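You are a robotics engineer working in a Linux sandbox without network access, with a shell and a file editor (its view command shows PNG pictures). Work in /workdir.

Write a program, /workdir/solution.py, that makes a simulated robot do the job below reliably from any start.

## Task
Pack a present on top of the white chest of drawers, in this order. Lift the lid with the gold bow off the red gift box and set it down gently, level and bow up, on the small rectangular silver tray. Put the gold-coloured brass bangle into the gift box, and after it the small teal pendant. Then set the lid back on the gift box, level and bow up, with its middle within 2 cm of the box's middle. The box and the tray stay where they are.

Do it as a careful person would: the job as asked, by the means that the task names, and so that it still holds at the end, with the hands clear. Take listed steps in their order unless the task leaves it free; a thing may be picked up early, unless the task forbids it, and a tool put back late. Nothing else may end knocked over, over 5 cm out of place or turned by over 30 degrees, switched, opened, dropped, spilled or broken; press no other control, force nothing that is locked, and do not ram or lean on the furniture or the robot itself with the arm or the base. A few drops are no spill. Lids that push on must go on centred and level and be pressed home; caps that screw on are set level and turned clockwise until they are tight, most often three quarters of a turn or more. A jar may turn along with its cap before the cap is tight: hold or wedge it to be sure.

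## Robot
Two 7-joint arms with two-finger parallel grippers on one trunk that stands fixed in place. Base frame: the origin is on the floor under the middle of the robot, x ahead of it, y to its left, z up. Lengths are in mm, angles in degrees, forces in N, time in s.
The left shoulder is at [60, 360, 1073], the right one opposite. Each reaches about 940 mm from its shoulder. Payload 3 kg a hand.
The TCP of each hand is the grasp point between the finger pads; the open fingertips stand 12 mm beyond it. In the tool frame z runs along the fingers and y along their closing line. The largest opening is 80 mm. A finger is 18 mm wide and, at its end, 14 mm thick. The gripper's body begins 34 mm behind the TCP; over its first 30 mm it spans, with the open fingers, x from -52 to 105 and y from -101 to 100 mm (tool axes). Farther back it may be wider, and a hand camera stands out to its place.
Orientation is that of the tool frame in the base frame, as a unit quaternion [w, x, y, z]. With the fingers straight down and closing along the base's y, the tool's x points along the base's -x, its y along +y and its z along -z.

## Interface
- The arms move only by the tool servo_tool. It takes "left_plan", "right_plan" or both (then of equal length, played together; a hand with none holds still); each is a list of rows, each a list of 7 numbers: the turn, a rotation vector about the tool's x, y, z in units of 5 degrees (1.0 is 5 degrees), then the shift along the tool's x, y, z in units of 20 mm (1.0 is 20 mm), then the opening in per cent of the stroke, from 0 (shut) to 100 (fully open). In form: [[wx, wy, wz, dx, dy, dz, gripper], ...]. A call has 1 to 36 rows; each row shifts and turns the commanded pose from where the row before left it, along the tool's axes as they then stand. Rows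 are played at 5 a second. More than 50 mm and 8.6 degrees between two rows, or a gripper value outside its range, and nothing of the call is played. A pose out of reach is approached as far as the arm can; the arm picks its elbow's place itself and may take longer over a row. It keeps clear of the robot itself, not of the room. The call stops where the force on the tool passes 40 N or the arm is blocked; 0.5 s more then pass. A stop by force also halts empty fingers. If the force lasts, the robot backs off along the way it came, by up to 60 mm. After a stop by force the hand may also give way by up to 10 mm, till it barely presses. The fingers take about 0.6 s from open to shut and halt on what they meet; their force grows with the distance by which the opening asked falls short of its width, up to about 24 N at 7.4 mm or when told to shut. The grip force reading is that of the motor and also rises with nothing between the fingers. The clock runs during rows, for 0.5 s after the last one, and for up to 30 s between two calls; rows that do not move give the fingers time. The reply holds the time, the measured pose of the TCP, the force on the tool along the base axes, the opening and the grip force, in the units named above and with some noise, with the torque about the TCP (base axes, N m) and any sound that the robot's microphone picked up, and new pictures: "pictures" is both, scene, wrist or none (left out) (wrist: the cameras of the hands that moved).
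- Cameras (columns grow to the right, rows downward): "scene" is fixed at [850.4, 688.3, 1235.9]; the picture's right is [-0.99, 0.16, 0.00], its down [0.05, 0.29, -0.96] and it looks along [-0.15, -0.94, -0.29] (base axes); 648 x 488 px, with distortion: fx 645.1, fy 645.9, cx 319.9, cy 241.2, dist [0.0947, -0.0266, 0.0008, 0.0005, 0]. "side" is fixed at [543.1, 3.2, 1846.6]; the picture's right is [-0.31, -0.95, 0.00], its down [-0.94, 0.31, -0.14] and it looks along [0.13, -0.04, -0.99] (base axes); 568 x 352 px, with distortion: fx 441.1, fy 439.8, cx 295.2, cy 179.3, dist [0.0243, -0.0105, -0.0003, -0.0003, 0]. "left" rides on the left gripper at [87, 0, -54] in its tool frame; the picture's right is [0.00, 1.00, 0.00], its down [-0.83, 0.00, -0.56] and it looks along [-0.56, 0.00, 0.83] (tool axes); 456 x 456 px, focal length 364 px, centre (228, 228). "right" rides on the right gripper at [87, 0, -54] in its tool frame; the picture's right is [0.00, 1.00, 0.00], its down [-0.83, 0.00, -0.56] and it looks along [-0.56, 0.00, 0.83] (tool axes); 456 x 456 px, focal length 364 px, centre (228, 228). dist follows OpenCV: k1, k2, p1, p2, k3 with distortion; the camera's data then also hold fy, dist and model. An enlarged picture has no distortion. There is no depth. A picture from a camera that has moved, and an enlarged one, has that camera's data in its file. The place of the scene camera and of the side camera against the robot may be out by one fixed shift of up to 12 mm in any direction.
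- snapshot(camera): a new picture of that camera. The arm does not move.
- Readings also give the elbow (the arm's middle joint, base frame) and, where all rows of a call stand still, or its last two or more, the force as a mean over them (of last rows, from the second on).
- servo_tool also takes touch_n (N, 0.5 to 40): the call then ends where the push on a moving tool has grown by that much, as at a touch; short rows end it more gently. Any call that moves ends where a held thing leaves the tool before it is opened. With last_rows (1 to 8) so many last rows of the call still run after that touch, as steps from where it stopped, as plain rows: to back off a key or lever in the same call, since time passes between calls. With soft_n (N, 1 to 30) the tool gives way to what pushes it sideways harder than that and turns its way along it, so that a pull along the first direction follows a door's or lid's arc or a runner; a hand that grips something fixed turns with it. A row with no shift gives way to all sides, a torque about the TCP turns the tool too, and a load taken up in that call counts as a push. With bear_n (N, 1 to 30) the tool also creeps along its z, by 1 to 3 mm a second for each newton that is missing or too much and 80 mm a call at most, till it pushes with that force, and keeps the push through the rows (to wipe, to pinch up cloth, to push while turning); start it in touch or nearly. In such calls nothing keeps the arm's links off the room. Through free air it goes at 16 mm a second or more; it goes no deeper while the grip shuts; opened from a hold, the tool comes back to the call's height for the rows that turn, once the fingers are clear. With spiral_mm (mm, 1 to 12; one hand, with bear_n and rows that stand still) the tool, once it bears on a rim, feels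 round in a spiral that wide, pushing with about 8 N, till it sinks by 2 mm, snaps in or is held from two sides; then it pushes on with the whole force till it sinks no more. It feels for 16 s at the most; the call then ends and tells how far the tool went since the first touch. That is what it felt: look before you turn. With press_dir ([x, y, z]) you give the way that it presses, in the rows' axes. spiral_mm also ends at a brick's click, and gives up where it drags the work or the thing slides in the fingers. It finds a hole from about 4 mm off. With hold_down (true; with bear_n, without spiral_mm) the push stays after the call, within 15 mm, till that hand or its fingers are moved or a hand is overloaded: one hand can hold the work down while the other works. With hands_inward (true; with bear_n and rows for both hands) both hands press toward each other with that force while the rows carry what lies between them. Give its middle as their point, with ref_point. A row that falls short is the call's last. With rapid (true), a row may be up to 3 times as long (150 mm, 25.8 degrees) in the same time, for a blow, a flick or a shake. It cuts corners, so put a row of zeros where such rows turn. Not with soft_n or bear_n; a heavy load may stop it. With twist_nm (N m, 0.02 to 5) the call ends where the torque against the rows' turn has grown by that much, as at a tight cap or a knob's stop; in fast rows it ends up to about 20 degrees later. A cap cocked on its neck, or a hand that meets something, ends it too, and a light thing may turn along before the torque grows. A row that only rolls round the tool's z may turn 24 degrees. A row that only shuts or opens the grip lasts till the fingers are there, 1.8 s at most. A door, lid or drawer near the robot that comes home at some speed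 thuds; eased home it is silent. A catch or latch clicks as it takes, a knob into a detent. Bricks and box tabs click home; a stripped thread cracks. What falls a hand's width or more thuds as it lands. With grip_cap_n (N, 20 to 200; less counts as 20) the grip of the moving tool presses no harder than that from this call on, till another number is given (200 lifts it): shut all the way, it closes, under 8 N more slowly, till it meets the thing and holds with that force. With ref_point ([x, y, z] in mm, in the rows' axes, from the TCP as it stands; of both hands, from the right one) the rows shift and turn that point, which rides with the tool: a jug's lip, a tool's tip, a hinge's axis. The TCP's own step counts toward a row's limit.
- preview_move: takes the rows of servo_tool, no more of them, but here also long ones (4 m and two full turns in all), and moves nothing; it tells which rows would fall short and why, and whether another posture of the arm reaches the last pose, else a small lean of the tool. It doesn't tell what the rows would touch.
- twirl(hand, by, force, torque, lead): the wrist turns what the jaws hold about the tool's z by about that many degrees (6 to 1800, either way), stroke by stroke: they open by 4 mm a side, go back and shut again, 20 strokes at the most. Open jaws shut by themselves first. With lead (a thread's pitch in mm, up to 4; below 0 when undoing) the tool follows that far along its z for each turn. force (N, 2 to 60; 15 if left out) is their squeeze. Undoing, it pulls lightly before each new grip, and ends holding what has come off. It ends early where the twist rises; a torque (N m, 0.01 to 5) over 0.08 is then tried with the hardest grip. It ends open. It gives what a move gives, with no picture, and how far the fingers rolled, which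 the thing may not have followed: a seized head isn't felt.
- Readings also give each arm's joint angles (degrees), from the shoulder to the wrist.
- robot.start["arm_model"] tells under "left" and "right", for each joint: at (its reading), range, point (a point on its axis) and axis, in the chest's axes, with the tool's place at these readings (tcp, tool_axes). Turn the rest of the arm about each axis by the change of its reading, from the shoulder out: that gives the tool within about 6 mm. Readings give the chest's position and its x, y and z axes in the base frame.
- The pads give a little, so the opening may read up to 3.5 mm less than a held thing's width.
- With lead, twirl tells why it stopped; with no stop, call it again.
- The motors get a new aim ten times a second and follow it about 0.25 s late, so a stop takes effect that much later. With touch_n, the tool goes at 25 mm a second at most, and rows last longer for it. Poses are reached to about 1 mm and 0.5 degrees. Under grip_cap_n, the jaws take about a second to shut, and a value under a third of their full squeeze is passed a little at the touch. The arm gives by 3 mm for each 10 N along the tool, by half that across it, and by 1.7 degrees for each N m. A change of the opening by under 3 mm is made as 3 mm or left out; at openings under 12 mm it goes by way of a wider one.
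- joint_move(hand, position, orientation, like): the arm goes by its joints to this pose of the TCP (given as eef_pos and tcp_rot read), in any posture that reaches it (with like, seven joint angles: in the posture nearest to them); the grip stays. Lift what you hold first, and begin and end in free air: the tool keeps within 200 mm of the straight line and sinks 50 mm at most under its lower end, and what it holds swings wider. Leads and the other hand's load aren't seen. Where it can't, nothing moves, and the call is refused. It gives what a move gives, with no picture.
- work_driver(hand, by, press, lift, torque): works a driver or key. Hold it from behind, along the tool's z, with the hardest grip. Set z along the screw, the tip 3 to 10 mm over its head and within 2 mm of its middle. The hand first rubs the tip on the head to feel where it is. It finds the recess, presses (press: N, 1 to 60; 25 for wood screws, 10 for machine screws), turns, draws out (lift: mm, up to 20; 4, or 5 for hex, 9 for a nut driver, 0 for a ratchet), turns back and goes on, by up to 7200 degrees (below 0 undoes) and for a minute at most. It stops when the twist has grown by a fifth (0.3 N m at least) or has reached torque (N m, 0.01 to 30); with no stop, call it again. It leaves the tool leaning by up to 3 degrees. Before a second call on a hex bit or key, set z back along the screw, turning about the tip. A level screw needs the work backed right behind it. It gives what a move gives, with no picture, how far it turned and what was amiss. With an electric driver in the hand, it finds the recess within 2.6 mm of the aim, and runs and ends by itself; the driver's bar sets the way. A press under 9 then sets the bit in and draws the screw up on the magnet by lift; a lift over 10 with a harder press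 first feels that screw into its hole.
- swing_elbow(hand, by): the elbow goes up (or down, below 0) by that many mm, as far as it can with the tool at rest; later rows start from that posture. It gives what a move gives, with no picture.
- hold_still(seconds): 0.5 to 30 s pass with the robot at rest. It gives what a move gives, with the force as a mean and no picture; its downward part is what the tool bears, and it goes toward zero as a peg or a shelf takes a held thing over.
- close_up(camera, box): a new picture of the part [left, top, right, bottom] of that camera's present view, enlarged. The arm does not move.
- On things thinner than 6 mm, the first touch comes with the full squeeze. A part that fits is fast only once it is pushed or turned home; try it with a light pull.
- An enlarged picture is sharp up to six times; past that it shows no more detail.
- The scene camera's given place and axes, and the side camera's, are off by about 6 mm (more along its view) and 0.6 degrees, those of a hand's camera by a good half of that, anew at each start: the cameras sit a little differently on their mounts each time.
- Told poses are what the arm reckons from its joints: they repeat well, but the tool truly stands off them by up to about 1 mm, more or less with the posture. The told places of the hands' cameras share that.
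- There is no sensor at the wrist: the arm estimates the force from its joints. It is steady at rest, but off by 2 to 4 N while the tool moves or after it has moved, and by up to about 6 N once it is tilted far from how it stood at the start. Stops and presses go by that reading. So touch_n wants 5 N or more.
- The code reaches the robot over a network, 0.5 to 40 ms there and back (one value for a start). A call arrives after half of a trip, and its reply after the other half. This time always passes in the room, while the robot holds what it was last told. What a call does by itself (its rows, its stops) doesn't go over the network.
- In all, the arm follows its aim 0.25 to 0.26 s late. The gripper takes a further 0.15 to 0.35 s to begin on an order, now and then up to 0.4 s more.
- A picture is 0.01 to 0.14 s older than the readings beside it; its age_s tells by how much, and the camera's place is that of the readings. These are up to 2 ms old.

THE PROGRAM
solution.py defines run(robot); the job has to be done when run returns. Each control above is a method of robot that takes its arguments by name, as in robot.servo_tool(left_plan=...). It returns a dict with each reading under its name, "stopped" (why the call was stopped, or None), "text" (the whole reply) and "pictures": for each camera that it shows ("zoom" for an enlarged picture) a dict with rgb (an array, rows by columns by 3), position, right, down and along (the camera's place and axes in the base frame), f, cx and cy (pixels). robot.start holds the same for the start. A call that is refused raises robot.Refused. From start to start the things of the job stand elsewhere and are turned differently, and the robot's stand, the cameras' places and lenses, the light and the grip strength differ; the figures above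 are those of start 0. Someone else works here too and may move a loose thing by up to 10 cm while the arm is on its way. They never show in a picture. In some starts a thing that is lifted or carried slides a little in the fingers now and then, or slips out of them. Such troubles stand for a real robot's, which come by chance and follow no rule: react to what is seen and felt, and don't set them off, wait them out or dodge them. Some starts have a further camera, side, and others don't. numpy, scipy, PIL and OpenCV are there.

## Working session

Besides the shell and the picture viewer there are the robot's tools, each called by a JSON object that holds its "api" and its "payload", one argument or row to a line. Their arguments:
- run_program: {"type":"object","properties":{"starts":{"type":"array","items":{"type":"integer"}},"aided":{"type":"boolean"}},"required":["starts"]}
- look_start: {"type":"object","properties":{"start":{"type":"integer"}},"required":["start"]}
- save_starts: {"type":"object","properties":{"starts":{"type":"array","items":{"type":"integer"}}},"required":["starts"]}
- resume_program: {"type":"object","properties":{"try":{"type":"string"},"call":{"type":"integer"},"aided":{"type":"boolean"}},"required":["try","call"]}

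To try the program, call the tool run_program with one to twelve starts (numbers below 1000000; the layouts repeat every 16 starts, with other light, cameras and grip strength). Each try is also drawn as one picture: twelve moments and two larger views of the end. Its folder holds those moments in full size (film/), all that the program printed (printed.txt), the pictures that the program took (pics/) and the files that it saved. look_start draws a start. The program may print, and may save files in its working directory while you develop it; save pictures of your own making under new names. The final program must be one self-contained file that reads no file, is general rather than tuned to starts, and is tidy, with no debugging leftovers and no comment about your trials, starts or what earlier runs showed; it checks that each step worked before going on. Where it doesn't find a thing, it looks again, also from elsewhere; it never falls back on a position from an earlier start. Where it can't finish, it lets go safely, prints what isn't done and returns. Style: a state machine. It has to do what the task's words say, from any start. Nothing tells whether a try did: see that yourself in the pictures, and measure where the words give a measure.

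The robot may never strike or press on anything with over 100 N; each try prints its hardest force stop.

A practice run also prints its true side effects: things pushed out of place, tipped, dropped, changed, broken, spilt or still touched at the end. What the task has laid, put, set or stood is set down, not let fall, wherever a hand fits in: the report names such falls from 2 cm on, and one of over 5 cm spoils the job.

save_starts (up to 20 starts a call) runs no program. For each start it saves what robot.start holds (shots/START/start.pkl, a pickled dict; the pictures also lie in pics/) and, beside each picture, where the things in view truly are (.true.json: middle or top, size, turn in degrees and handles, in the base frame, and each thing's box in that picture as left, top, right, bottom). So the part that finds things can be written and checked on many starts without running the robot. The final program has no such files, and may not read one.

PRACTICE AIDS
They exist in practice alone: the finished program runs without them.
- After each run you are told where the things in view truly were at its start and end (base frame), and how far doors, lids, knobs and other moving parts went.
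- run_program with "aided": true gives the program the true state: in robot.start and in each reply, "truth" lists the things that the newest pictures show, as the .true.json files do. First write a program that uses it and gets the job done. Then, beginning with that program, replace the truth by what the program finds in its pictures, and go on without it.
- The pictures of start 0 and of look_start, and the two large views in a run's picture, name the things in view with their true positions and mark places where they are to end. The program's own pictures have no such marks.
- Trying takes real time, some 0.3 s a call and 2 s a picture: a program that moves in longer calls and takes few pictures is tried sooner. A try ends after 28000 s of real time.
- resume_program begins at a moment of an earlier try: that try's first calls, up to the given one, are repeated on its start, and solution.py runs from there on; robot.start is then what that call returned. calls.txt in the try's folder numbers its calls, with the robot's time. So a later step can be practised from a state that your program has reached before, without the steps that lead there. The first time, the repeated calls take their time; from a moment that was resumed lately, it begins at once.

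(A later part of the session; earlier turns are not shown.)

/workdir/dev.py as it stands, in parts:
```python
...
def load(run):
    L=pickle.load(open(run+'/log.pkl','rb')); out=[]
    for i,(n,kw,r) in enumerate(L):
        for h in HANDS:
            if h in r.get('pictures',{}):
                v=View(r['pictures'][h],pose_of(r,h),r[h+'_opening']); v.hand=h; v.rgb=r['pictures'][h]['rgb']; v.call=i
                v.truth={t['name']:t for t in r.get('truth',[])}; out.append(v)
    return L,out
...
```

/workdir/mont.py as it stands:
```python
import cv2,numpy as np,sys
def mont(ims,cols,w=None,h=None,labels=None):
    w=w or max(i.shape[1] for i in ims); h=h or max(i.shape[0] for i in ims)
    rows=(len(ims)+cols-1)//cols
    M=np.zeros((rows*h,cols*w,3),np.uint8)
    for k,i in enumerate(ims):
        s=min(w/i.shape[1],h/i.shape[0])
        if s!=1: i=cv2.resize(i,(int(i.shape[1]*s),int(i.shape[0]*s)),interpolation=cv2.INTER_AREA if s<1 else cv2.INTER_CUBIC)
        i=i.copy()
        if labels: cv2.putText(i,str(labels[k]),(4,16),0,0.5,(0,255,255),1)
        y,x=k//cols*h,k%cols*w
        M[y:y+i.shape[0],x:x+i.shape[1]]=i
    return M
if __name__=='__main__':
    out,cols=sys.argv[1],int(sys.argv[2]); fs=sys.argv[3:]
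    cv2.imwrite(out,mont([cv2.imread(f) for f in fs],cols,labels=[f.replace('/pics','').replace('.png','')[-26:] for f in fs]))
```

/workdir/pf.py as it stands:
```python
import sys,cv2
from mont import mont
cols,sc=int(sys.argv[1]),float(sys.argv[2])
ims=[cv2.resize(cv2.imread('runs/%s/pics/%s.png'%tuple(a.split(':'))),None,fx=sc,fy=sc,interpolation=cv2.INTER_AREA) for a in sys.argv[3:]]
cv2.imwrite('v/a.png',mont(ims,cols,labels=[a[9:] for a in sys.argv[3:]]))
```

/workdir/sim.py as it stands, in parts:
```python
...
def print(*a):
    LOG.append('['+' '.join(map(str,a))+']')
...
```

View /workdir/v/a.png

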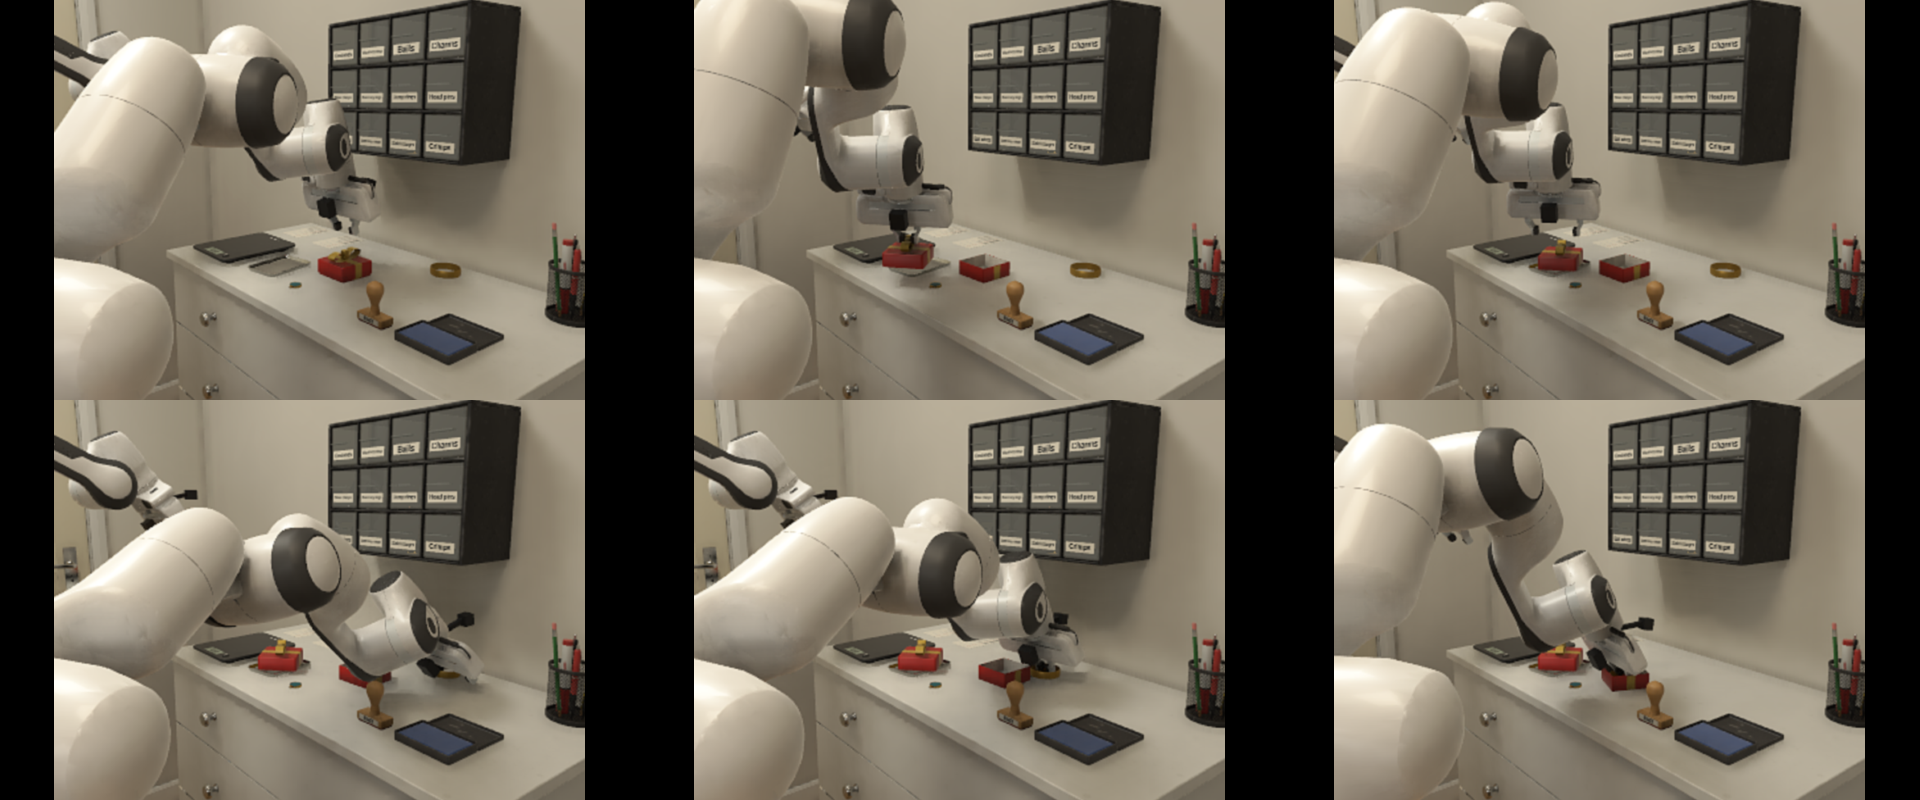

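```bash
cd /workdir && python3 pf.py 4 1 052_start217:046_right 052_start217:050_right 052_start217:056_right 052_start217:060_right 052_start217:065_right 052_start217:069_right 052_start217:081_right 052_start217:083_right; for n in 040 044 046 050 056 060 065 069 081 083 090; do python3 - <<E
import json,numpy as np
d=json.load(open('runs/052_start217/pics/${n}_right.json'))
if '$n'=='040': print(d)
print('$n',{k:(np.round(v,2).tolist() if not isinstance(v,str) else v) for k,v in d.items() if k in('position','along','right','time_s','t')})
E
done
```

```text
{'position': [817.1, 35.0, 1031.3], 'right': [0.0596, -0.9982, -0.0028], 'down': [-0.9432, -0.0573, 0.3274], 'along': [-0.327, -0.0168, -0.9449], 'f': 364.4, 'cx': 228.0, 'cy': 228.0, 'age_s': 0.067}
040 {'position': [817.1, 35.0, 1031.3], 'right': [0.06, -1.0, -0.0], 'along': [-0.33, -0.02, -0.94]}
044 {'position': [781.0, 33.1, 1032.2], 'right': [0.06, -1.0, -0.0], 'along': [-0.33, -0.02, -0.94]}
046 {'position': [644.2, 143.2, 1032.8], 'right': [0.63, -0.78, 0.0], 'along': [-0.25, -0.2, -0.95]}
050 {'position': [714.0, 206.4, 1017.6], 'right': [0.69, -0.73, 0.01], 'along': [-0.24, -0.23, -0.94]}
056 {'position': [714.3, 204.9, 1016.2], 'right': [0.68, -0.73, -0.0], 'along': [-0.24, -0.22, -0.94]}
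060 {'position': [680.9, 174.3, 1036.6], 'right': [0.68, -0.73, -0.0], 'along': [-0.24, -0.22, -0.94]}
065 {'position': [887.4, -144.5, 1034.1], 'right': [-0.17, -0.99, -0.0], 'along': [0.14, -0.02, -0.99]}
069 {'position': [933.8, -150.9, 994.9], 'right': [-0.17, -0.99, -0.0], 'along': [0.13, -0.02, -0.99]}
081 {'position': [858.1, -44.8, 1018.7], 'right': [0.13, -0.99, -0.0], 'along': [-0.16, -0.02, -0.99]}
083 {'position': [910.3, -44.5, 982.8], 'right': [0.13, -0.99, 0.0], 'along': [-0.16, -0.02, -0.99]}
090 {'position': [909.7, -45.4, 983.3], 'right': [0.13, -0.99, -0.0], 'along': [-0.16, -0.02, -0.99]}
```

View /workdir/v/a.png

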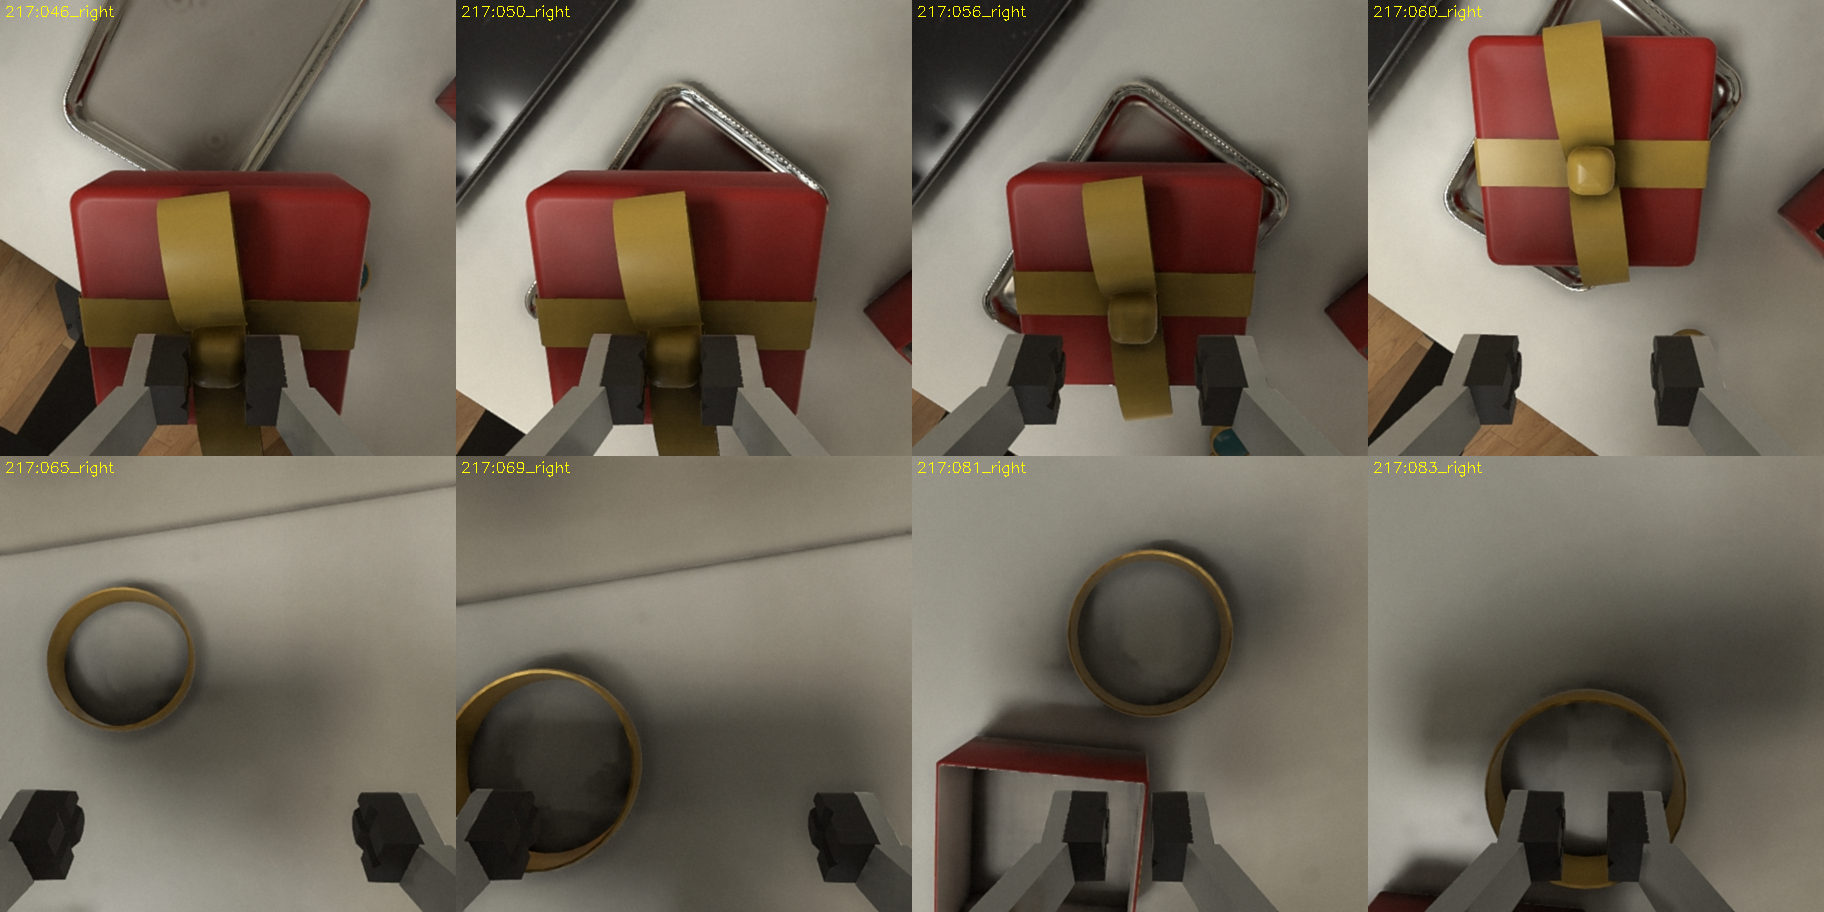

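```bash
cd /workdir && cat src/c_arm.py src/d_hand.py
```

```text
# ---------------------------------------------------------------- the arms' shape and reach

def beads(a, b, radius, spacing):
    """Spheres (x, y, z, radius) along a line."""
    a, b = np.array([*a, radius], float), np.array([*b, radius], float)
    return np.linspace(a, b, int(np.linalg.norm(a - b) / spacing) + 2)


def hand_spheres():
    """The gripper's body, the block and the camera beside it, and the flange."""
    parts = [beads((x, -92, z), (x, 92, z), 10, 9)
             for x, z in ((-10, -44), (10, -44), (-16, -62), (16, -62), (-20, -82), (20, -82))]
    parts += [beads((x, -25, z), (x, 25, z), 3, 6) for x in (-49, -35) for z in (-47, -64, -81)]
    parts += [beads((0, -70, -100), (0, 70, -100), 33, 20), beads((0, 0, -120), (0, 0, -160), 46, 20),
              beads((0, -62, -128), (0, 62, -128), 38, 20), beads((30, 0, -94), (85, 0, -72), 8, 9),
              beads((92, -5, -66), (92, 5, -66), 20, 10)]
    return np.vstack(parts)


def finger_spheres(opening):
    profile = [(2, 10), (12, 10), (12, -5), (24, -23), (24, -34)]
    one = np.vstack([beads((x, a[0], a[1]), (x, b[0], b[1]), 2, 4)
                     for a, b in zip(profile, profile[1:]) for x in (-7.5, 7.5)])
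    one[:, 1] += opening / 2
    return np.vstack([one, one * [1, -1, 1, 1]])


HAND_SPHERES = hand_spheres()
STRETCHED = 36.0


class Arm:
    """One arm's kinematics, from the model that the robot gives of itself."""

    def __init__(self, hand, start):
        model = start["arm_model"][hand]
        chest = Pose(start["chest position"], np.array(start["chest axes"], float).T)
        self.hand = hand
        self.zero = np.array(model["at"], float)
        self.low, self.high = np.array(model["range"], float).T
        self.points = chest(np.array(model["point"], float))
        self.axes = np.array(model["axis"], float) @ chest.R.T
        self.axes /= np.linalg.norm(self.axes, axis=1, keepdims=True)
        self.tool = chest @ Pose(model["tcp"], Rotation.from_matrix(
            np.array(model["tool_axes"], float).T).as_matrix())
        self.shoulder = self.points[0]
        self.forearm, self.wrist = self._link_spheres()

    def _link_spheres(self):
        """Forearm and wrist at the model's own joint angles. The forearm bows to the inner side."""
        centre, back = self.points[5], -self.tool.R[:, 2]
        along = self.axes[4] * np.sign(self.axes[4] @ (centre - self.points[3]))
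        inner = np.cross(along, back)
        inner *= SIDE[self.hand] / np.linalg.norm(inner)
        forearm = np.vstack([
            beads(centre + 45 * inner, centre + 66 * inner, 53, 20),
            beads(centre + 90 * inner - 30 * along, centre + 85 * inner - 130 * along, 40, 25),
            beads(centre + 55 * inner - 170 * along, centre + 25 * inner - 205 * along, 45, 25),
            beads(centre - 230 * along, centre - 330 * along, 58, 35)])
        top = self.points[6] + back * ((centre - self.points[6]) @ back)
        wrist = np.vstack([beads(centre - 15 * inner, centre + 20 * inner, 50, 20),
                           beads(centre - 12 * inner, top - 12 * inner, 48, 25),
                           beads(top - 40 * back, top + 50 * back, 48, 25)])
        return forearm, wrist

    def links(self, q):
        """How each link has moved from where the model has it."""
        moves, move = [], Pose(np.zeros(3))
        for point, axis, angle in zip(self.points, self.axes, q - self.zero):
            R = turn(axis * angle)
            move = move @ Pose(point - R @ point, R)
            moves.append(move)
        return moves

    def solve(self, q, goal, rounds=25):
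        """The joint angles nearest to q that put the tool at goal, or None. A joint at its end stays there."""
        q = np.array(q, float)
        if np.linalg.norm(goal.p - self.shoulder) > 980:
            return None
        for _ in range(rounds):
            moves = self.links(q)
            tool = moves[-1] @ self.tool
            twist = cv2.Rodrigues(goal.R @ tool.R.T)[0].ravel()
            error = np.concatenate([goal.p - tool.p, 300 * twist])
            if np.linalg.norm(error) < 0.5:
                return q if q[3] > STRETCHED else None
            axes = np.array([m.R @ a for m, a in zip(moves, self.axes)])
            points = np.array([m(p) for m, p in zip(moves, self.points)])
            J = np.vstack([np.cross(axes, tool.p - points).T, 300 * axes.T])
            for _ in range(2):
                step = np.degrees(J.T @ np.linalg.solve(J @ J.T + 20 * np.eye(6), error))
                J *= np.where(step > 0, q < self.high, q > self.low)
            q = np.clip(q + step * 25 / max(np.abs(step).max(), 25), self.low, self.high)
        return None

    def slack(self, q):
        """How far the nearest joint is from its end, the stretched elbow counting as one."""
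        return min(np.min(q - self.low) - 8, np.min(self.high - q) - 8, q[3] - STRETCHED)

    def spheres(self, q):
        moves = self.links(q)
        return np.vstack([placed(moves[4], self.forearm), placed(moves[5], self.wrist)])


def placed(pose, spheres):
    return np.column_stack([pose(spheres[:, :3]), spheres[:, 3]])


# ---------------------------------------------------------------- moving a hand

FAST, CAREFUL, SLOW = (40.0, 8.0), (20.0, 5.0), (7.0, 2.0)
FEEL = 9.0


class Setback(Exception):
    """A move was cut short, or there is no clear way for it."""


class Hand:
    """One arm with its gripper and its camera."""

    def __init__(self, robot, name):
        self.robot, self.name = robot, name
        self.arm = Arm(name, robot.start)
        self.mount = MOUNT
        self.asked = STROKE
        self.easy_posture = None
        self.read(robot.start)
        self.first_view = View(robot.start["pictures"][name], self.pose, self.opening)

    def read(self, reply):
        w, x, y, z = reply[self.name + "_tcp_rot"]
        self.pose = Pose(reply[self.name + "_eef_pos"], Rotation.from_quat([x, y, z, w]).as_matrix())
        self.joints = np.array(reply[self.name + "_joint angles"], float)
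        self.opening = float(reply[self.name + "_opening"])

    def play(self, poses, **options):
        """Goes through the poses, one row each, and gives the last reply."""
        rows = []
        for a, b in zip([self.pose] + poses, poses):
            step = a.inverse() @ b
            rows.append([float(v) for v in (*turn_of(step.R) / 5, *step.p / 20, 100 * self.asked / STROKE)])
        for first in range(0, len(rows), 36):
            reply = self.robot.servo_tool(**{self.name + "_plan": rows[first:first + 36]}, **options)
            self.read(reply)
            if reply["stopped"]:
                break
        return reply

    def move(self, goal, pace=FAST):
        reply = self.play(self.pose.steps_to(goal, *pace))
        if reply["stopped"]:
            raise Setback(reply["stopped"])

    def lower(self, goal, beyond=FEEL, via=()):
        """Feels its way to goal and up to `beyond` lower, slowly at the end. Tells whether it touched."""
        stops, poses = [self.pose, *via], []
        for a, b in zip(stops, via):
            poses += a.steps_to(b, 2.2, 2.0) + [b]
        near = goal.moved(UP * min(3.0, stops[-1].p[2] - goal.p[2]))
        poses += stops[-1].steps_to(near, 2.2, 2.0) + near.steps_to(goal.moved(-UP * beyond), 0.7, 2.0)
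        return bool(self.play(poses, touch_n=6.0)["stopped"])

    def press(self, goal):
        """Pushes slowly and firmly toward goal."""
        self.play(self.pose.steps_to(goal, 0.8, 1.0), touch_n=20.0)

    def unwind(self):
        """Brings a wound-up shoulder or wrist back to its easy posture. The tool needs free air all round."""
        if np.any(np.abs(self.joints - self.easy_posture)[[0, 2, 4]] > (45, 45, 90)):
            x, y, z, w = Rotation.from_matrix(self.pose.R).as_quat().tolist()
            self.read(self.robot.joint_move(hand=self.name, position=self.pose.p.tolist(), orientation=[w, x, y, z],
                                            like=self.easy_posture.tolist()))

    def rise(self, by):
        self.move(self.pose.moved(UP * by), SLOW)

    def set_fingers(self, opening):
        self.asked = float(np.clip(opening, 0, STROKE))
        self.play([self.pose] * 2)

    def look(self):
        picture = self.play([self.pose], pictures="wrist")["pictures"][self.name]
        return View(picture, self.pose, self.opening, self.mount)
```

```bash
cd /workdir && python3 pf.py 4 1 052_start217:081_right 052_start217:083_right 052_start217:090_right 052_start217:094_right 052_start217:097_right 052_start217:099_right 052_start217:107_right 052_start217:112_right; for n in 081 083 090 094 097 099 107 112; do python3 - <<E
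import json,numpy as np
d=json.load(open('runs/052_start217/pics/${n}_right.json'))
print('$n',{k:(np.round(v,2).tolist() if not isinstance(v,str) else v) for k,v in d.items() if k in('position','along','right','time_s','t')})
E
done
```

```text
081 {'position': [858.1, -44.8, 1018.7], 'right': [0.13, -0.99, -0.0], 'along': [-0.16, -0.02, -0.99]}
083 {'position': [910.3, -44.5, 982.8], 'right': [0.13, -0.99, 0.0], 'along': [-0.16, -0.02, -0.99]}
090 {'position': [909.7, -45.4, 983.3], 'right': [0.13, -0.99, -0.0], 'along': [-0.16, -0.02, -0.99]}
094 {'position': [722.3, 28.0, 1013.8], 'right': [0.11, -0.99, -0.0], 'along': [-0.15, -0.01, -0.99]}
097 {'position': [688.3, -24.2, 1014.0], 'right': [0.45, -0.89, -0.01], 'along': [-0.14, -0.05, -0.99]}
099 {'position': [763.9, -21.9, 1013.6], 'right': [-0.19, -0.98, -0.01], 'along': [-0.14, 0.04, -0.99]}
107 {'position': [718.7, -11.0, 1034.8], 'right': [-0.18, -0.98, 0.01], 'along': [-0.14, 0.02, -0.99]}
112 {'position': [642.1, 48.8, 1003.6], 'right': [0.33, -0.94, 0.01], 'along': [-0.31, -0.11, -0.94]}
```

View /workdir/v/a.png

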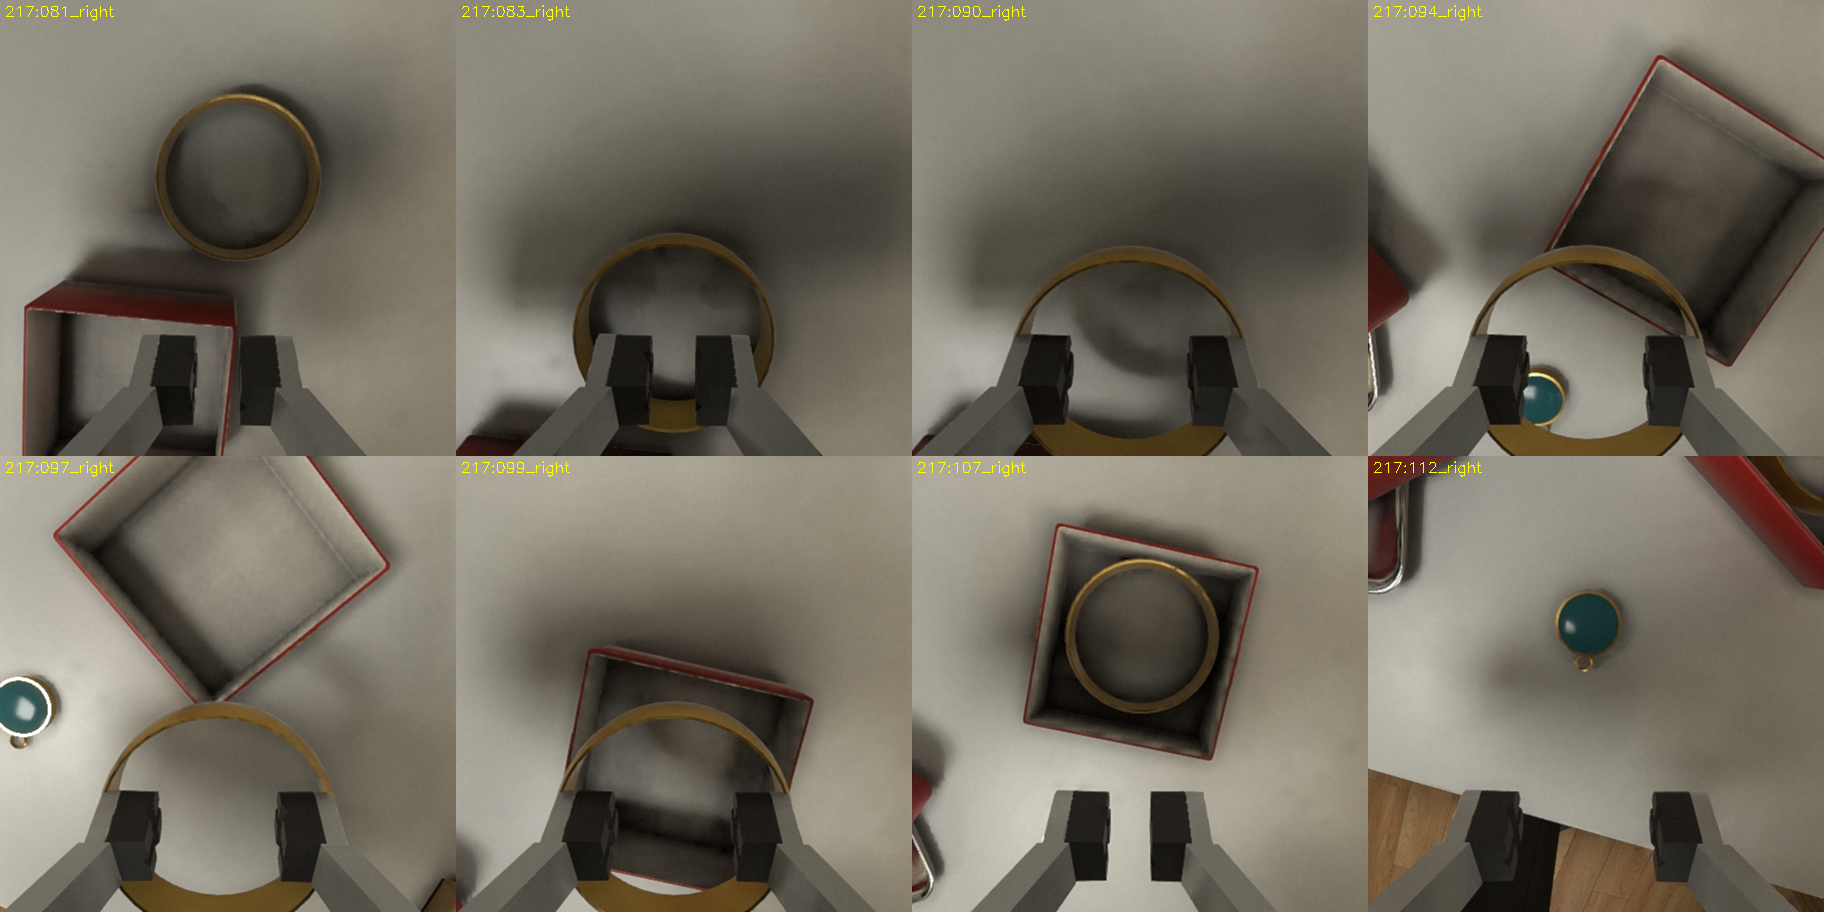

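```bash
cd /workdir && cat src/g_job.py
```

```text
# ---------------------------------------------------------------- the job

STEPS = (("lid", "tray"), ("bangle", "box"), ("pendant", "box"), ("lid", "box"))
STEP_NAMES = ("the lid onto the tray", "the bangle into the box", "the pendant into the box", "the lid onto the box")
MOST_TRIES, MOST_MISSES, MOST_ROCKS, MOST_STATES = 22, 4, 6, 450


def parked(hand):
    return Pose([560, SIDE[hand.name] * 450, TOP + 290], leaning(0, 35))


def survey_poses(hand):
    return [Pose([650, SIDE[hand.name] * y, TOP + 385], leaning(0, 45)) for y in (450, 260, 70)]


class Packer:
    """The state machine. Each state is a method that gives the next state, or None at the end."""

    def __init__(self, robot):
        self.robot = robot
        self.hands = [Hand(robot, name) for name in HANDS]
        self.hand = None        # the hand that is out over the top
        self.scene = None
        self.step = self.tries = self.searches = self.misses = 0
        self.plan = None
        self.held = None        # the pose of the thing in the hand, in the tool's frame
        self.gripped = None     # that pose as the fingers shut
        self.taken_from = None

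    @property
    def name(self):
        return self.plan.name if self.plan else STEPS[self.step][0]

    @property
    def target(self):
        return STEPS[self.step][1]

    def run(self):
        state = self.unfold
        for _ in range(MOST_STATES):
            try:
                state = state()
            except (Setback, self.robot.Refused) as why:
                print("Setback:", why)
                state = self.recover
            if state is None:
                return
        self.give_up()

    # ------------------------------------------------------------ states

    def unfold(self):
        """Turns both cameras to the far side, outward round, and finds where they truly sit."""
        for hand in self.hands:
            side = SIDE[hand.name]
            hand.move(Pose([580, side * 300, TOP + 320], leaning(90 * side, 0)))
            hand.move(Pose([600, side * 380, TOP + 340], leaning(0, 15)))
            hand.easy_posture = hand.joints
        return self.survey

    def survey(self):
        """Pictures the whole top from above and finds the things and the clutter on it."""
        self.use(None)
        views = []
        for hand in self.hands:
            own = []
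            hand.set_fingers(STROKE)
            for pose in survey_poses(hand):
                hand.move(pose)
                own.append(hand.look())
            hand.move(parked(hand))
            if self.scene is None:
                hand.mount = calibrate([hand.first_view, *own])
            views += own
        scene = self.scene = self.scene or Scene(views)
        if "box" in scene.poses and not scene.holds("box", "lid"):
            scene.locate_box(views)
        for name in ("lid", "tray", "bangle", "pendant"):
            if not scene.is_hidden(name) and not scene.locate(name, views):
                scene.poses.pop(name, None)
        self.note_closed_box()
        scene.map_clutter(views)
        return self.choose

    def choose(self):
        """Picks the step that is due, and a hand and grip for it."""
        scene, step = self.scene, self.due_step()
        if step == len(STEPS):
            return self.finish
        if step != self.step:
            self.step, self.tries, self.searches = step, 0, 0
        self.plan = None
        self.tries += 1
        if self.tries > MOST_TRIES:
            return self.give_up
        if self.name not in scene.poses or self.target not in scene.poses:
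            return self.search
        self.plan = (best_plan(scene, self.hands, self.name, self.target, self.hand)
                     or best_clearing(scene, self.hands, self.name, self.target))
        if self.plan is None:
            print("No clear way to take the", self.name)
            self.tries += 4
            return self.survey
        return self.approach

    def approach(self):
        """Looks at the thing from near by, and again from right over it."""
        scene, hand = self.scene, self.plan.hand
        self.use(hand)
        hand.set_fingers(self.plan.opening)
        for close in (False, True):
            before, closed = scene.poses[self.name], scene.holds("box", "lid")
            tool = before @ self.plan.grip
            over = tool.moved(UP * (lift_at(scene, before.p) if self.plan.shift is None else HOOK_LIFT))
            vantage = None if close else self.space().best(hand.arm, hand.joints, vantages(tool, 45, 55))
            self.travel(vantage.tool if vantage else over)
            view, screened = hand.look(), scene.is_screened(self.name, hand.pose(MOUNT.p))
            if not close and self.name != "lid" and at_box(scene, before.p, 110):
                scene.locate_box([view], 15, inside=False)
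            pose = None if close and screened else scene.locate(self.name, [view], 140)
            if pose is None and screened:
                continue
            if pose is None:
                return self.search
            if not close and self.name != "lid" and scene.holds("box", self.name):
                return self.choose
            if close and apart(pose.p, before.p) < 5 and abs(pose.tilt - before.tilt) > 4:
                # From right over it, too much of the thing is hidden to tell its tilt.
                pose = scene.poses[self.name] = before
            if closed and self.step == 0:
                scene.poses["box"] = level(*pose.p[:2], TOP, pose.yaw)
            if apart(pose.p, before.p) > 12 or np.linalg.norm(turn_of(pose.R @ before.R.T)) > 16:
                return self.choose
        if not self.plan_is_clear():
            self.shun_grip()
            return self.choose
        return self.grasp if self.plan.shift is None else self.draw_nearer

    def draw_nearer(self):
        """Hooks a fingertip into the bangle and slides it to where it can be gripped."""
        self.reach_down()
        self.hand.move(self.hand.pose.moved(self.plan.shift), SLOW)
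        self.hand.move(self.hand.pose.moved(-3 * self.plan.shift / np.linalg.norm(self.plan.shift)), SLOW)
        self.scene.poses["bangle"] = self.scene.poses["bangle"].moved(self.plan.shift)
        self.hand.rise(HOOK_LIFT)
        return self.choose

    def grasp(self):
        """Grips the thing."""
        hand, pose, grip = self.hand, self.scene.poses[self.name], GRIPS[self.name]
        self.reach_down()
        hand.set_fingers(grip.squeeze)
        if not -4 < hand.opening - grip.width < (10 if self.name == "pendant" else 5):
            hand.set_fingers(self.plan.opening)
            raise Setback(f"the fingers missed the {self.name}")
        lies_free = pose.p[2] - TOP < TRAY_HEIGHT + 3 and pose.tilt < 3 and not at_box(self.scene, pose.p)
        self.taken_from, self.misses = pose if lies_free else None, 0
        self.held = self.gripped = hand.pose.inverse() @ pose
        return self.free_lid if self.lid_is_over_box() and 5 < pose.tilt < 18 and self.tries < 8 else self.pick_up

    def free_lid(self):
        """A slightly cocked lid may be jammed on the box and would take it along: presses it home, to grip it anew.
        One that does not give lies on the box's rim and can be lifted as it is."""
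        hand, box = self.hand, self.scene.poses["box"]
        yaw = (hand.pose @ self.held).yaw
        seat = level(*box.p[:2], TOP + LID_SEAT, yaw + wrap(box.yaw - yaw, 90)) @ self.held.inverse()
        hand.press(seat)
        if hand.pose.p[2] - seat.p[2] > 8:
            return self.pick_up
        self.let_go()
        return self.check

    def pick_up(self):
        """Lifts the thing just clear, a lid after turning it level, and looks whether it came along."""
        hand, pose, from_box = self.hand, self.hand.pose @ self.held, self.lid_is_over_box()
        if self.name == "lid" and pose.tilt > 3:
            sag = LID_HALF * np.sin(np.radians(pose.tilt))
            hand.move(level(*(pose.p + UP * sag), pose.yaw) @ self.held.inverse(), SLOW)
        hand.rise(lift_at(self.scene, (hand.pose @ self.held).p))
        if not self.still_held(hand.look()):
            return self.recover
        return self.leave_box if from_box else self.carry

    def leave_box(self):
        """Draws the lid back a little, to see that the box has stayed behind."""
        hand, over = self.hand, self.hand.pose
        self.travel_to_best(vantages(over, 35, CARRY_HEIGHT - (over @ self.held).p[2]))
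        view = hand.look()
        if not self.still_held(view):
            return self.recover
        view = view.without((hand.pose @ self.held)(BODIES["lid"]))
        if self.tries >= 8 or not box_is_gone(self.scene.poses["box"], view):
            return self.carry
        print("The box has come along with the lid")
        self.tries += 1
        hand.move(over, SLOW)
        return self.free_lid

    def carry(self):
        """Brings the thing to just short of its target, and looks at both."""
        place, before = None if self.plan.target == "top" else self.placement(), self.scene.poses[self.target]
        if place is None:
            self.taken_from = None
        if place is None or self.misses > MOST_MISSES:
            return self.set_aside
        back = {"lid": 95, "bangle": 80, "pendant": 60}[self.name]
        self.travel_to_best(vantages(place.tool, back, CARRY_HEIGHT - (place.tool @ self.held).p[2]))
        view = self.hand.look()
        if not self.still_held(view):
            return self.recover
        if np.linalg.norm(self.held.p - self.gripped.p) > 8 and self.target == "box" and self.tries < 4:
            print("The", self.name, "has slid in the fingers")
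            return self.set_aside
        view = view.without((self.hand.pose @ self.held)(BODIES[self.name]))
        if self.target == "tray":
            return self.set_aside if self.tries < 4 and tray_is_gone(before, view) else self.set_down
        pose = self.scene.locate_box([view], 140, inside=self.name != "lid")
        if pose is None:
            return self.set_aside
        return self.carry if apart(pose.p, before.p) > 15 else self.set_down

    def set_down(self):
        """Lowers the thing onto its seat, and lets go only if it got there."""
        hand = self.hand
        for close in (False, True):
            place = self.placement()
            if place is None:
                return self.set_aside
            over = place.tool.moved(UP * lift_at(self.scene, (place.tool @ self.held).p))
            if close:
                hand.move(over, SLOW)
            else:
                self.travel(over, touched_at(self.target))
                if not self.still_held(hand.look()):
                    return self.recover
        *via, seat = nesting(place.tool, self.held) if self.misses and self.step == 3 else [place.tool]
        touched = hand.lower(seat, 0.0 if self.name == "pendant" else FEEL, via)
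        if hand.pose.p[2] - seat.p[2] > {"lid": 5.0, "bangle": 16.0, "pendant": 12.0}[self.name]:
            raise Setback(f"the {self.name} stopped short of its seat")
        if self.target == "tray" and not touched and self.tries < 4:
            return self.set_aside
        self.let_go()
        return self.check

    def check(self):
        """Looks whether the thing lies where it was put."""
        self.travel_to_best(vantages(self.hand.pose, 45, 20))
        view = self.hand.look()
        if self.name != "lid":
            self.scene.locate_box([view], 30)
        return self.choose if self.scene.locate(self.name, [view], 140) else self.search

    def set_aside(self):
        """Frees the hand, so as to look at everything anew and take another grip."""
        self.put_down()
        return self.survey

    def recover(self):
        """After a setback: gets clear, and goes on with the thing in the hand or looks for it."""
        self.tries += 1
        if self.scene is None or self.tries > MOST_TRIES + 4:
            return self.give_up
        if self.hand is None:
            return self.survey
        hand = self.hand
        if self.held is not None and self.still_held(hand.look()):
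            hand.rise(float(np.clip(CARRY_HEIGHT - (hand.pose @ self.held).p[2], 0, self.lift())))
            self.misses += 1
            return self.carry
        if self.held is not None:
            print("Lost the", self.name)
            last = hand.pose @ self.held
            self.scene.poses[self.name] = level(*last.p[:2], TOP, last.yaw)
            self.held = None
            hand.set_fingers(GRIPS[self.name].entry)
        else:
            self.shun_grip()
        hand.rise(float(np.clip(TOP + 90 - hand.pose.p[2], 0, self.lift())))
        return self.survey if self.searches else self.search

    def search(self):
        """Looks for a missing thing: where it was, then from above, then closely all over the top."""
        scene = self.scene
        name = self.name if self.target in scene.poses or self.name not in scene.poses else self.target
        self.searches += 1
        if name in scene.poses and self.peer(name, scene.poses[name].p):
            self.searches = 0
            return self.choose
        if self.searches == 1:
            return self.survey
        places = [scene.poses[other].p for other in ("box", "tray") if other in scene.poses]
        places += [np.array([scene.front + x, scene.middle + y, TOP])
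                   for y in (0, -170, 170, -340, 340) for x in (90, 230, 370)]
        scene.poses.pop(name, None)
        if any(self.peer(name, place) for place in places):
            self.searches = 0
            self.note_closed_box()
            return self.choose
        print("Can't find the", name)
        return self.give_up

    def finish(self):
        self.use(None)
        print("The present is packed.")

    def give_up(self):
        """Sets down what is held, withdraws and tells what is left."""
        for action in (self.put_down, self.let_go, lambda: self.use(None)):
            try:
                action()
            except (Setback, self.robot.Refused) as why:
                print("Setback:", why)
        print("Not done:", "; ".join(STEP_NAMES[self.step:]))

    # ------------------------------------------------------------ what the states share

    def due_step(self):
        """The first step whose result is not there. The lid's stay on the tray counts once it was seen."""
        holds = self.scene.holds
        if self.step == 0 and not holds("tray", "lid"):
            return 0
        due = next((k for k in (1, 2, 3) if not holds(STEPS[k][1], STEPS[k][0])), len(STEPS))
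        return 0 if due < 3 and holds("box", "lid") else due

    def note_closed_box(self):
        """At the outset the box is hidden under its lid."""
        poses = self.scene.poses
        if "box" not in poses and "lid" in poses:
            poses["box"] = level(*poses["lid"].p[:2], TOP, poses["lid"].yaw)
            poses["lid"] = poses["box"].moved(UP * LID_SEAT)

    def use(self, hand):
        """Parks the hand that is out, unless it is the one wanted."""
        if self.hand not in (None, hand):
            out = Pose([640, SIDE[self.hand.name] * 260, TOP + 230], leaning(0, 35))
            self.travel(out if self.route(out) else Pose(out.p, self.hand.pose.R))
            back, self.hand = self.hand, None
            back.move(parked(back))
            back.unwind()
        self.hand = hand

    def space(self, touched=()):
        return Space(self.scene, self.hand.opening, touched, self.held and (self.name, self.held))

    def route(self, goal, touched=()):
        return self.space(touched).route(self.hand.arm, self.hand.joints, self.hand.pose, goal)

    def travel(self, goal, touched=()):
        way = self.route(goal, touched)
        if way is None:
            raise Setback("no clear way")
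        for pose in way:
            self.hand.move(pose, FAST if self.held is None else CAREFUL)

    def travel_to_best(self, options):
        station = self.space().best(self.hand.arm, self.hand.joints, options)
        if station is None:
            raise Setback("no clear place to look from")
        self.travel(station.tool)

    def peer(self, name, place):
        """Looks closely at a place with the hand that gets there best. Tells whether the thing showed."""
        space, stations = Space(self.scene, STROKE), []
        for hand in self.hands:
            bearing = heading_of(place - hand.arm.shoulder)
            options = [(Pose([*place[:2], TOP + height] - back * toward(heading), leaning(heading, lean)),
                        0.2 * (110 - height) + 0.2 * abs(back - 40) - 8 * (hand is self.hand))
                       for heading, lean, height, back
                       in product((bearing, bearing - 25), (30, 40), (110, 90), (40, 90))]
            stations.append((space.best(hand.arm, hand.joints, options), hand))
        station, hand = max(stations, key=lambda item: item[0].score if item[0] else -np.inf)
        if station is None:
            return False
        self.use(hand)
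        self.travel(station.tool)
        hand.set_fingers(STROKE)
        return self.scene.locate(name, [hand.look()]) is not None

    def plan_is_clear(self):
        """Whether the rest of the plan is clear in the posture that the arm has come to."""
        hand, tool = self.hand, self.scene.poses[self.name] @ self.plan.grip
        way = [hand.pose, tool] if self.plan.shift is None else [hand.pose, tool, tool.moved(self.plan.shift)]
        return self.space(beneath(self.scene, self.name)).along(hand.arm, hand.joints, way, TIGHT - 2) >= TIGHT - 2

    def shun_grip(self):
        if self.plan and self.name in self.scene.poses:
            self.scene.failed.append(self.scene.poses[self.name] @ self.plan.grip)

    def reach_down(self):
        """Lowers the fingers to the planned grip. For the flat pendant they feel for the surface under it."""
        hand, tool = self.hand, self.scene.poses[self.name] @ self.plan.grip
        hand.move(tool.at_height(hand.pose.p[2]), SLOW)
        touched = hand.lower(tool, FEEL if self.name == "pendant" else 0.0)
        if hand.pose.p[2] - tool.p[2] > 2.5:
            raise Setback(f"the fingers met something over the {self.name}")
        if touched:
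            hand.rise(min(self.plan.grip.p[2] - tip_depth(180 - self.plan.grip.tilt), DISC_GRIP))

    def lid_is_over_box(self):
        return self.name == "lid" and apart((self.hand.pose @ self.held).p, self.scene.poses["box"].p) < 15

    def fit_in_hand(self, view, held):
        """The thing's pose that fits the view best near this pose in the tool's frame, and the share that agrees."""
        edges, spread = bangle_edges, (4, 4, 4, 4, 4, 5)
        if self.name == "lid":
            edges, view = held_lid_edges, view.without(self.scene.poses["box"](BOX_SHAPE))
        elif self.name == "pendant":
            edges, spread = pendant_back_edges if self.scene.face_down else pendant_edges, (4, 4, 1, 0.02, 0.02, 0.02)
        pose, share, _ = max((fit_thing(edges, view.tool @ held, [view], spread, reaches) for reaches in (NEAR, USUAL)),
                             key=lambda fit: fit[1])
        if share < 0.75:
            wide = fit_thing(edges, pose, [view], 2.5 * np.array(spread), FAR)
            pose, share, _ = max((pose, share, 0), wide, key=lambda fit: fit[1])
        return pose, share

    def still_held(self, view):
        """Whether the thing is in the fingers; notes how it sits there now."""
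        if abs(self.hand.opening - self.hand.asked) < 4:
            return False
        pose, share = self.fit_in_hand(view, self.held)
        if share > 0.35:
            self.held = self.hand.pose.inverse() @ pose
        return True

    def clings(self, held, width):
        """Whether the thing, which sat like this in fingers so far apart, has come up with one of them."""
        view, play = self.hand.look(), (self.hand.opening - width) / 2
        pose, share = max((self.fit_in_hand(view, held.moved([0, side * play, 0])) for side in (1, -1)),
                          key=lambda fit: fit[1])
        return share > 0.7 and (view.tool @ held).p[2] - pose.p[2] < 8

    def lift(self):
        return lift_at(self.scene, [*self.hand.pose.p[:2], TOP + BOX_FLOOR])

    def placement(self):
        return best_place(self.scene, self.hand.arm, self.hand.joints, self.name, self.held, self.target)

    def put_down(self):
        """Sets the held thing down where it came from or on a free spot, or else right where it is.
        If it meets something on the way down, another spot is tried."""
        if self.held is None:
            return
        hand, lift = self.hand, CARRY_HEIGHT - TOP
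        for spots_left in (3, 2, 1, 0):
            options = seats(self.scene, self.name, "top") + ([(self.taken_from, -20)] if self.taken_from else [])
            station = self.space(["tray"]).best(hand.arm, hand.joints,
                                                [(seat @ self.held.inverse(), cost) for seat, cost in options], lift)
            if station:
                self.travel(station.tool.moved(UP * lift), ["tray"])
            goal = station.tool if station else hand.pose.moved(UP * (TOP - (hand.pose @ self.held).p[2]))
            hand.lower(goal)
            if hand.pose.p[2] - goal.p[2] < 15 or not spots_left:
                break
            self.scene.note_obstacle((hand.pose @ self.held).p)
            self.taken_from = None
            hand.rise(max(lift - (hand.pose.p[2] - goal.p[2]), 5))
        self.let_go()

    def let_go(self):
        """Frees the thing and rises. A lid that clings to a finger is set down again and rocked loose."""
        if self.held is None:
            return
        hand, seat, held, width = self.hand, self.hand.pose, self.held, self.hand.opening
        place = self.scene.poses[self.name] = seat @ held
        self.held = None
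        self.loosen_grip()
        for _ in range(MOST_ROCKS):
            hand.rise(lift_at(self.scene, place.p))
            if self.name != "lid" or not self.clings(held, width):
                return
            print("The lid clings to a finger")
            hand.lower(seat)
            self.rock()
        hand.set_fingers(GRIPS["lid"].squeeze)
        self.held = held
        raise Setback("the lid does not come off the fingers")

    def loosen_grip(self):
        """Undoes the grip. So as not to hook the bangle, the fingers narrow again over the pendant."""
        hand = self.hand
        if self.name == "pendant" and at_box(self.scene, self.scene.poses["pendant"].p):
            hand.set_fingers(hand.opening + 5)
            hand.rise(3.0)
            hand.set_fingers(15.0)
            if hand.opening > 19:
                hand.set_fingers(hand.opening + 5)
        else:
            hand.set_fingers(GRIPS[self.name].entry)

    def rock(self):
        """Tilts the hand to and fro about the fingers' closing line, as far as there is room."""
        hand, rest, space = self.hand, self.hand.pose, self.space(beneath(self.scene, self.name))
        for way in (1, -1):
            tilts = (Pose(rest.p, rest.R @ turn([0, way * angle, 0])) for angle in (18, 12, 6))
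            clear = (tilt for tilt in tilts if space.along(hand.arm, hand.joints, [rest, tilt]) >= TIGHT)
            hand.move(next(clear, rest), SLOW)
            hand.move(rest, SLOW)


def run(robot):
    Packer(robot).run()
```

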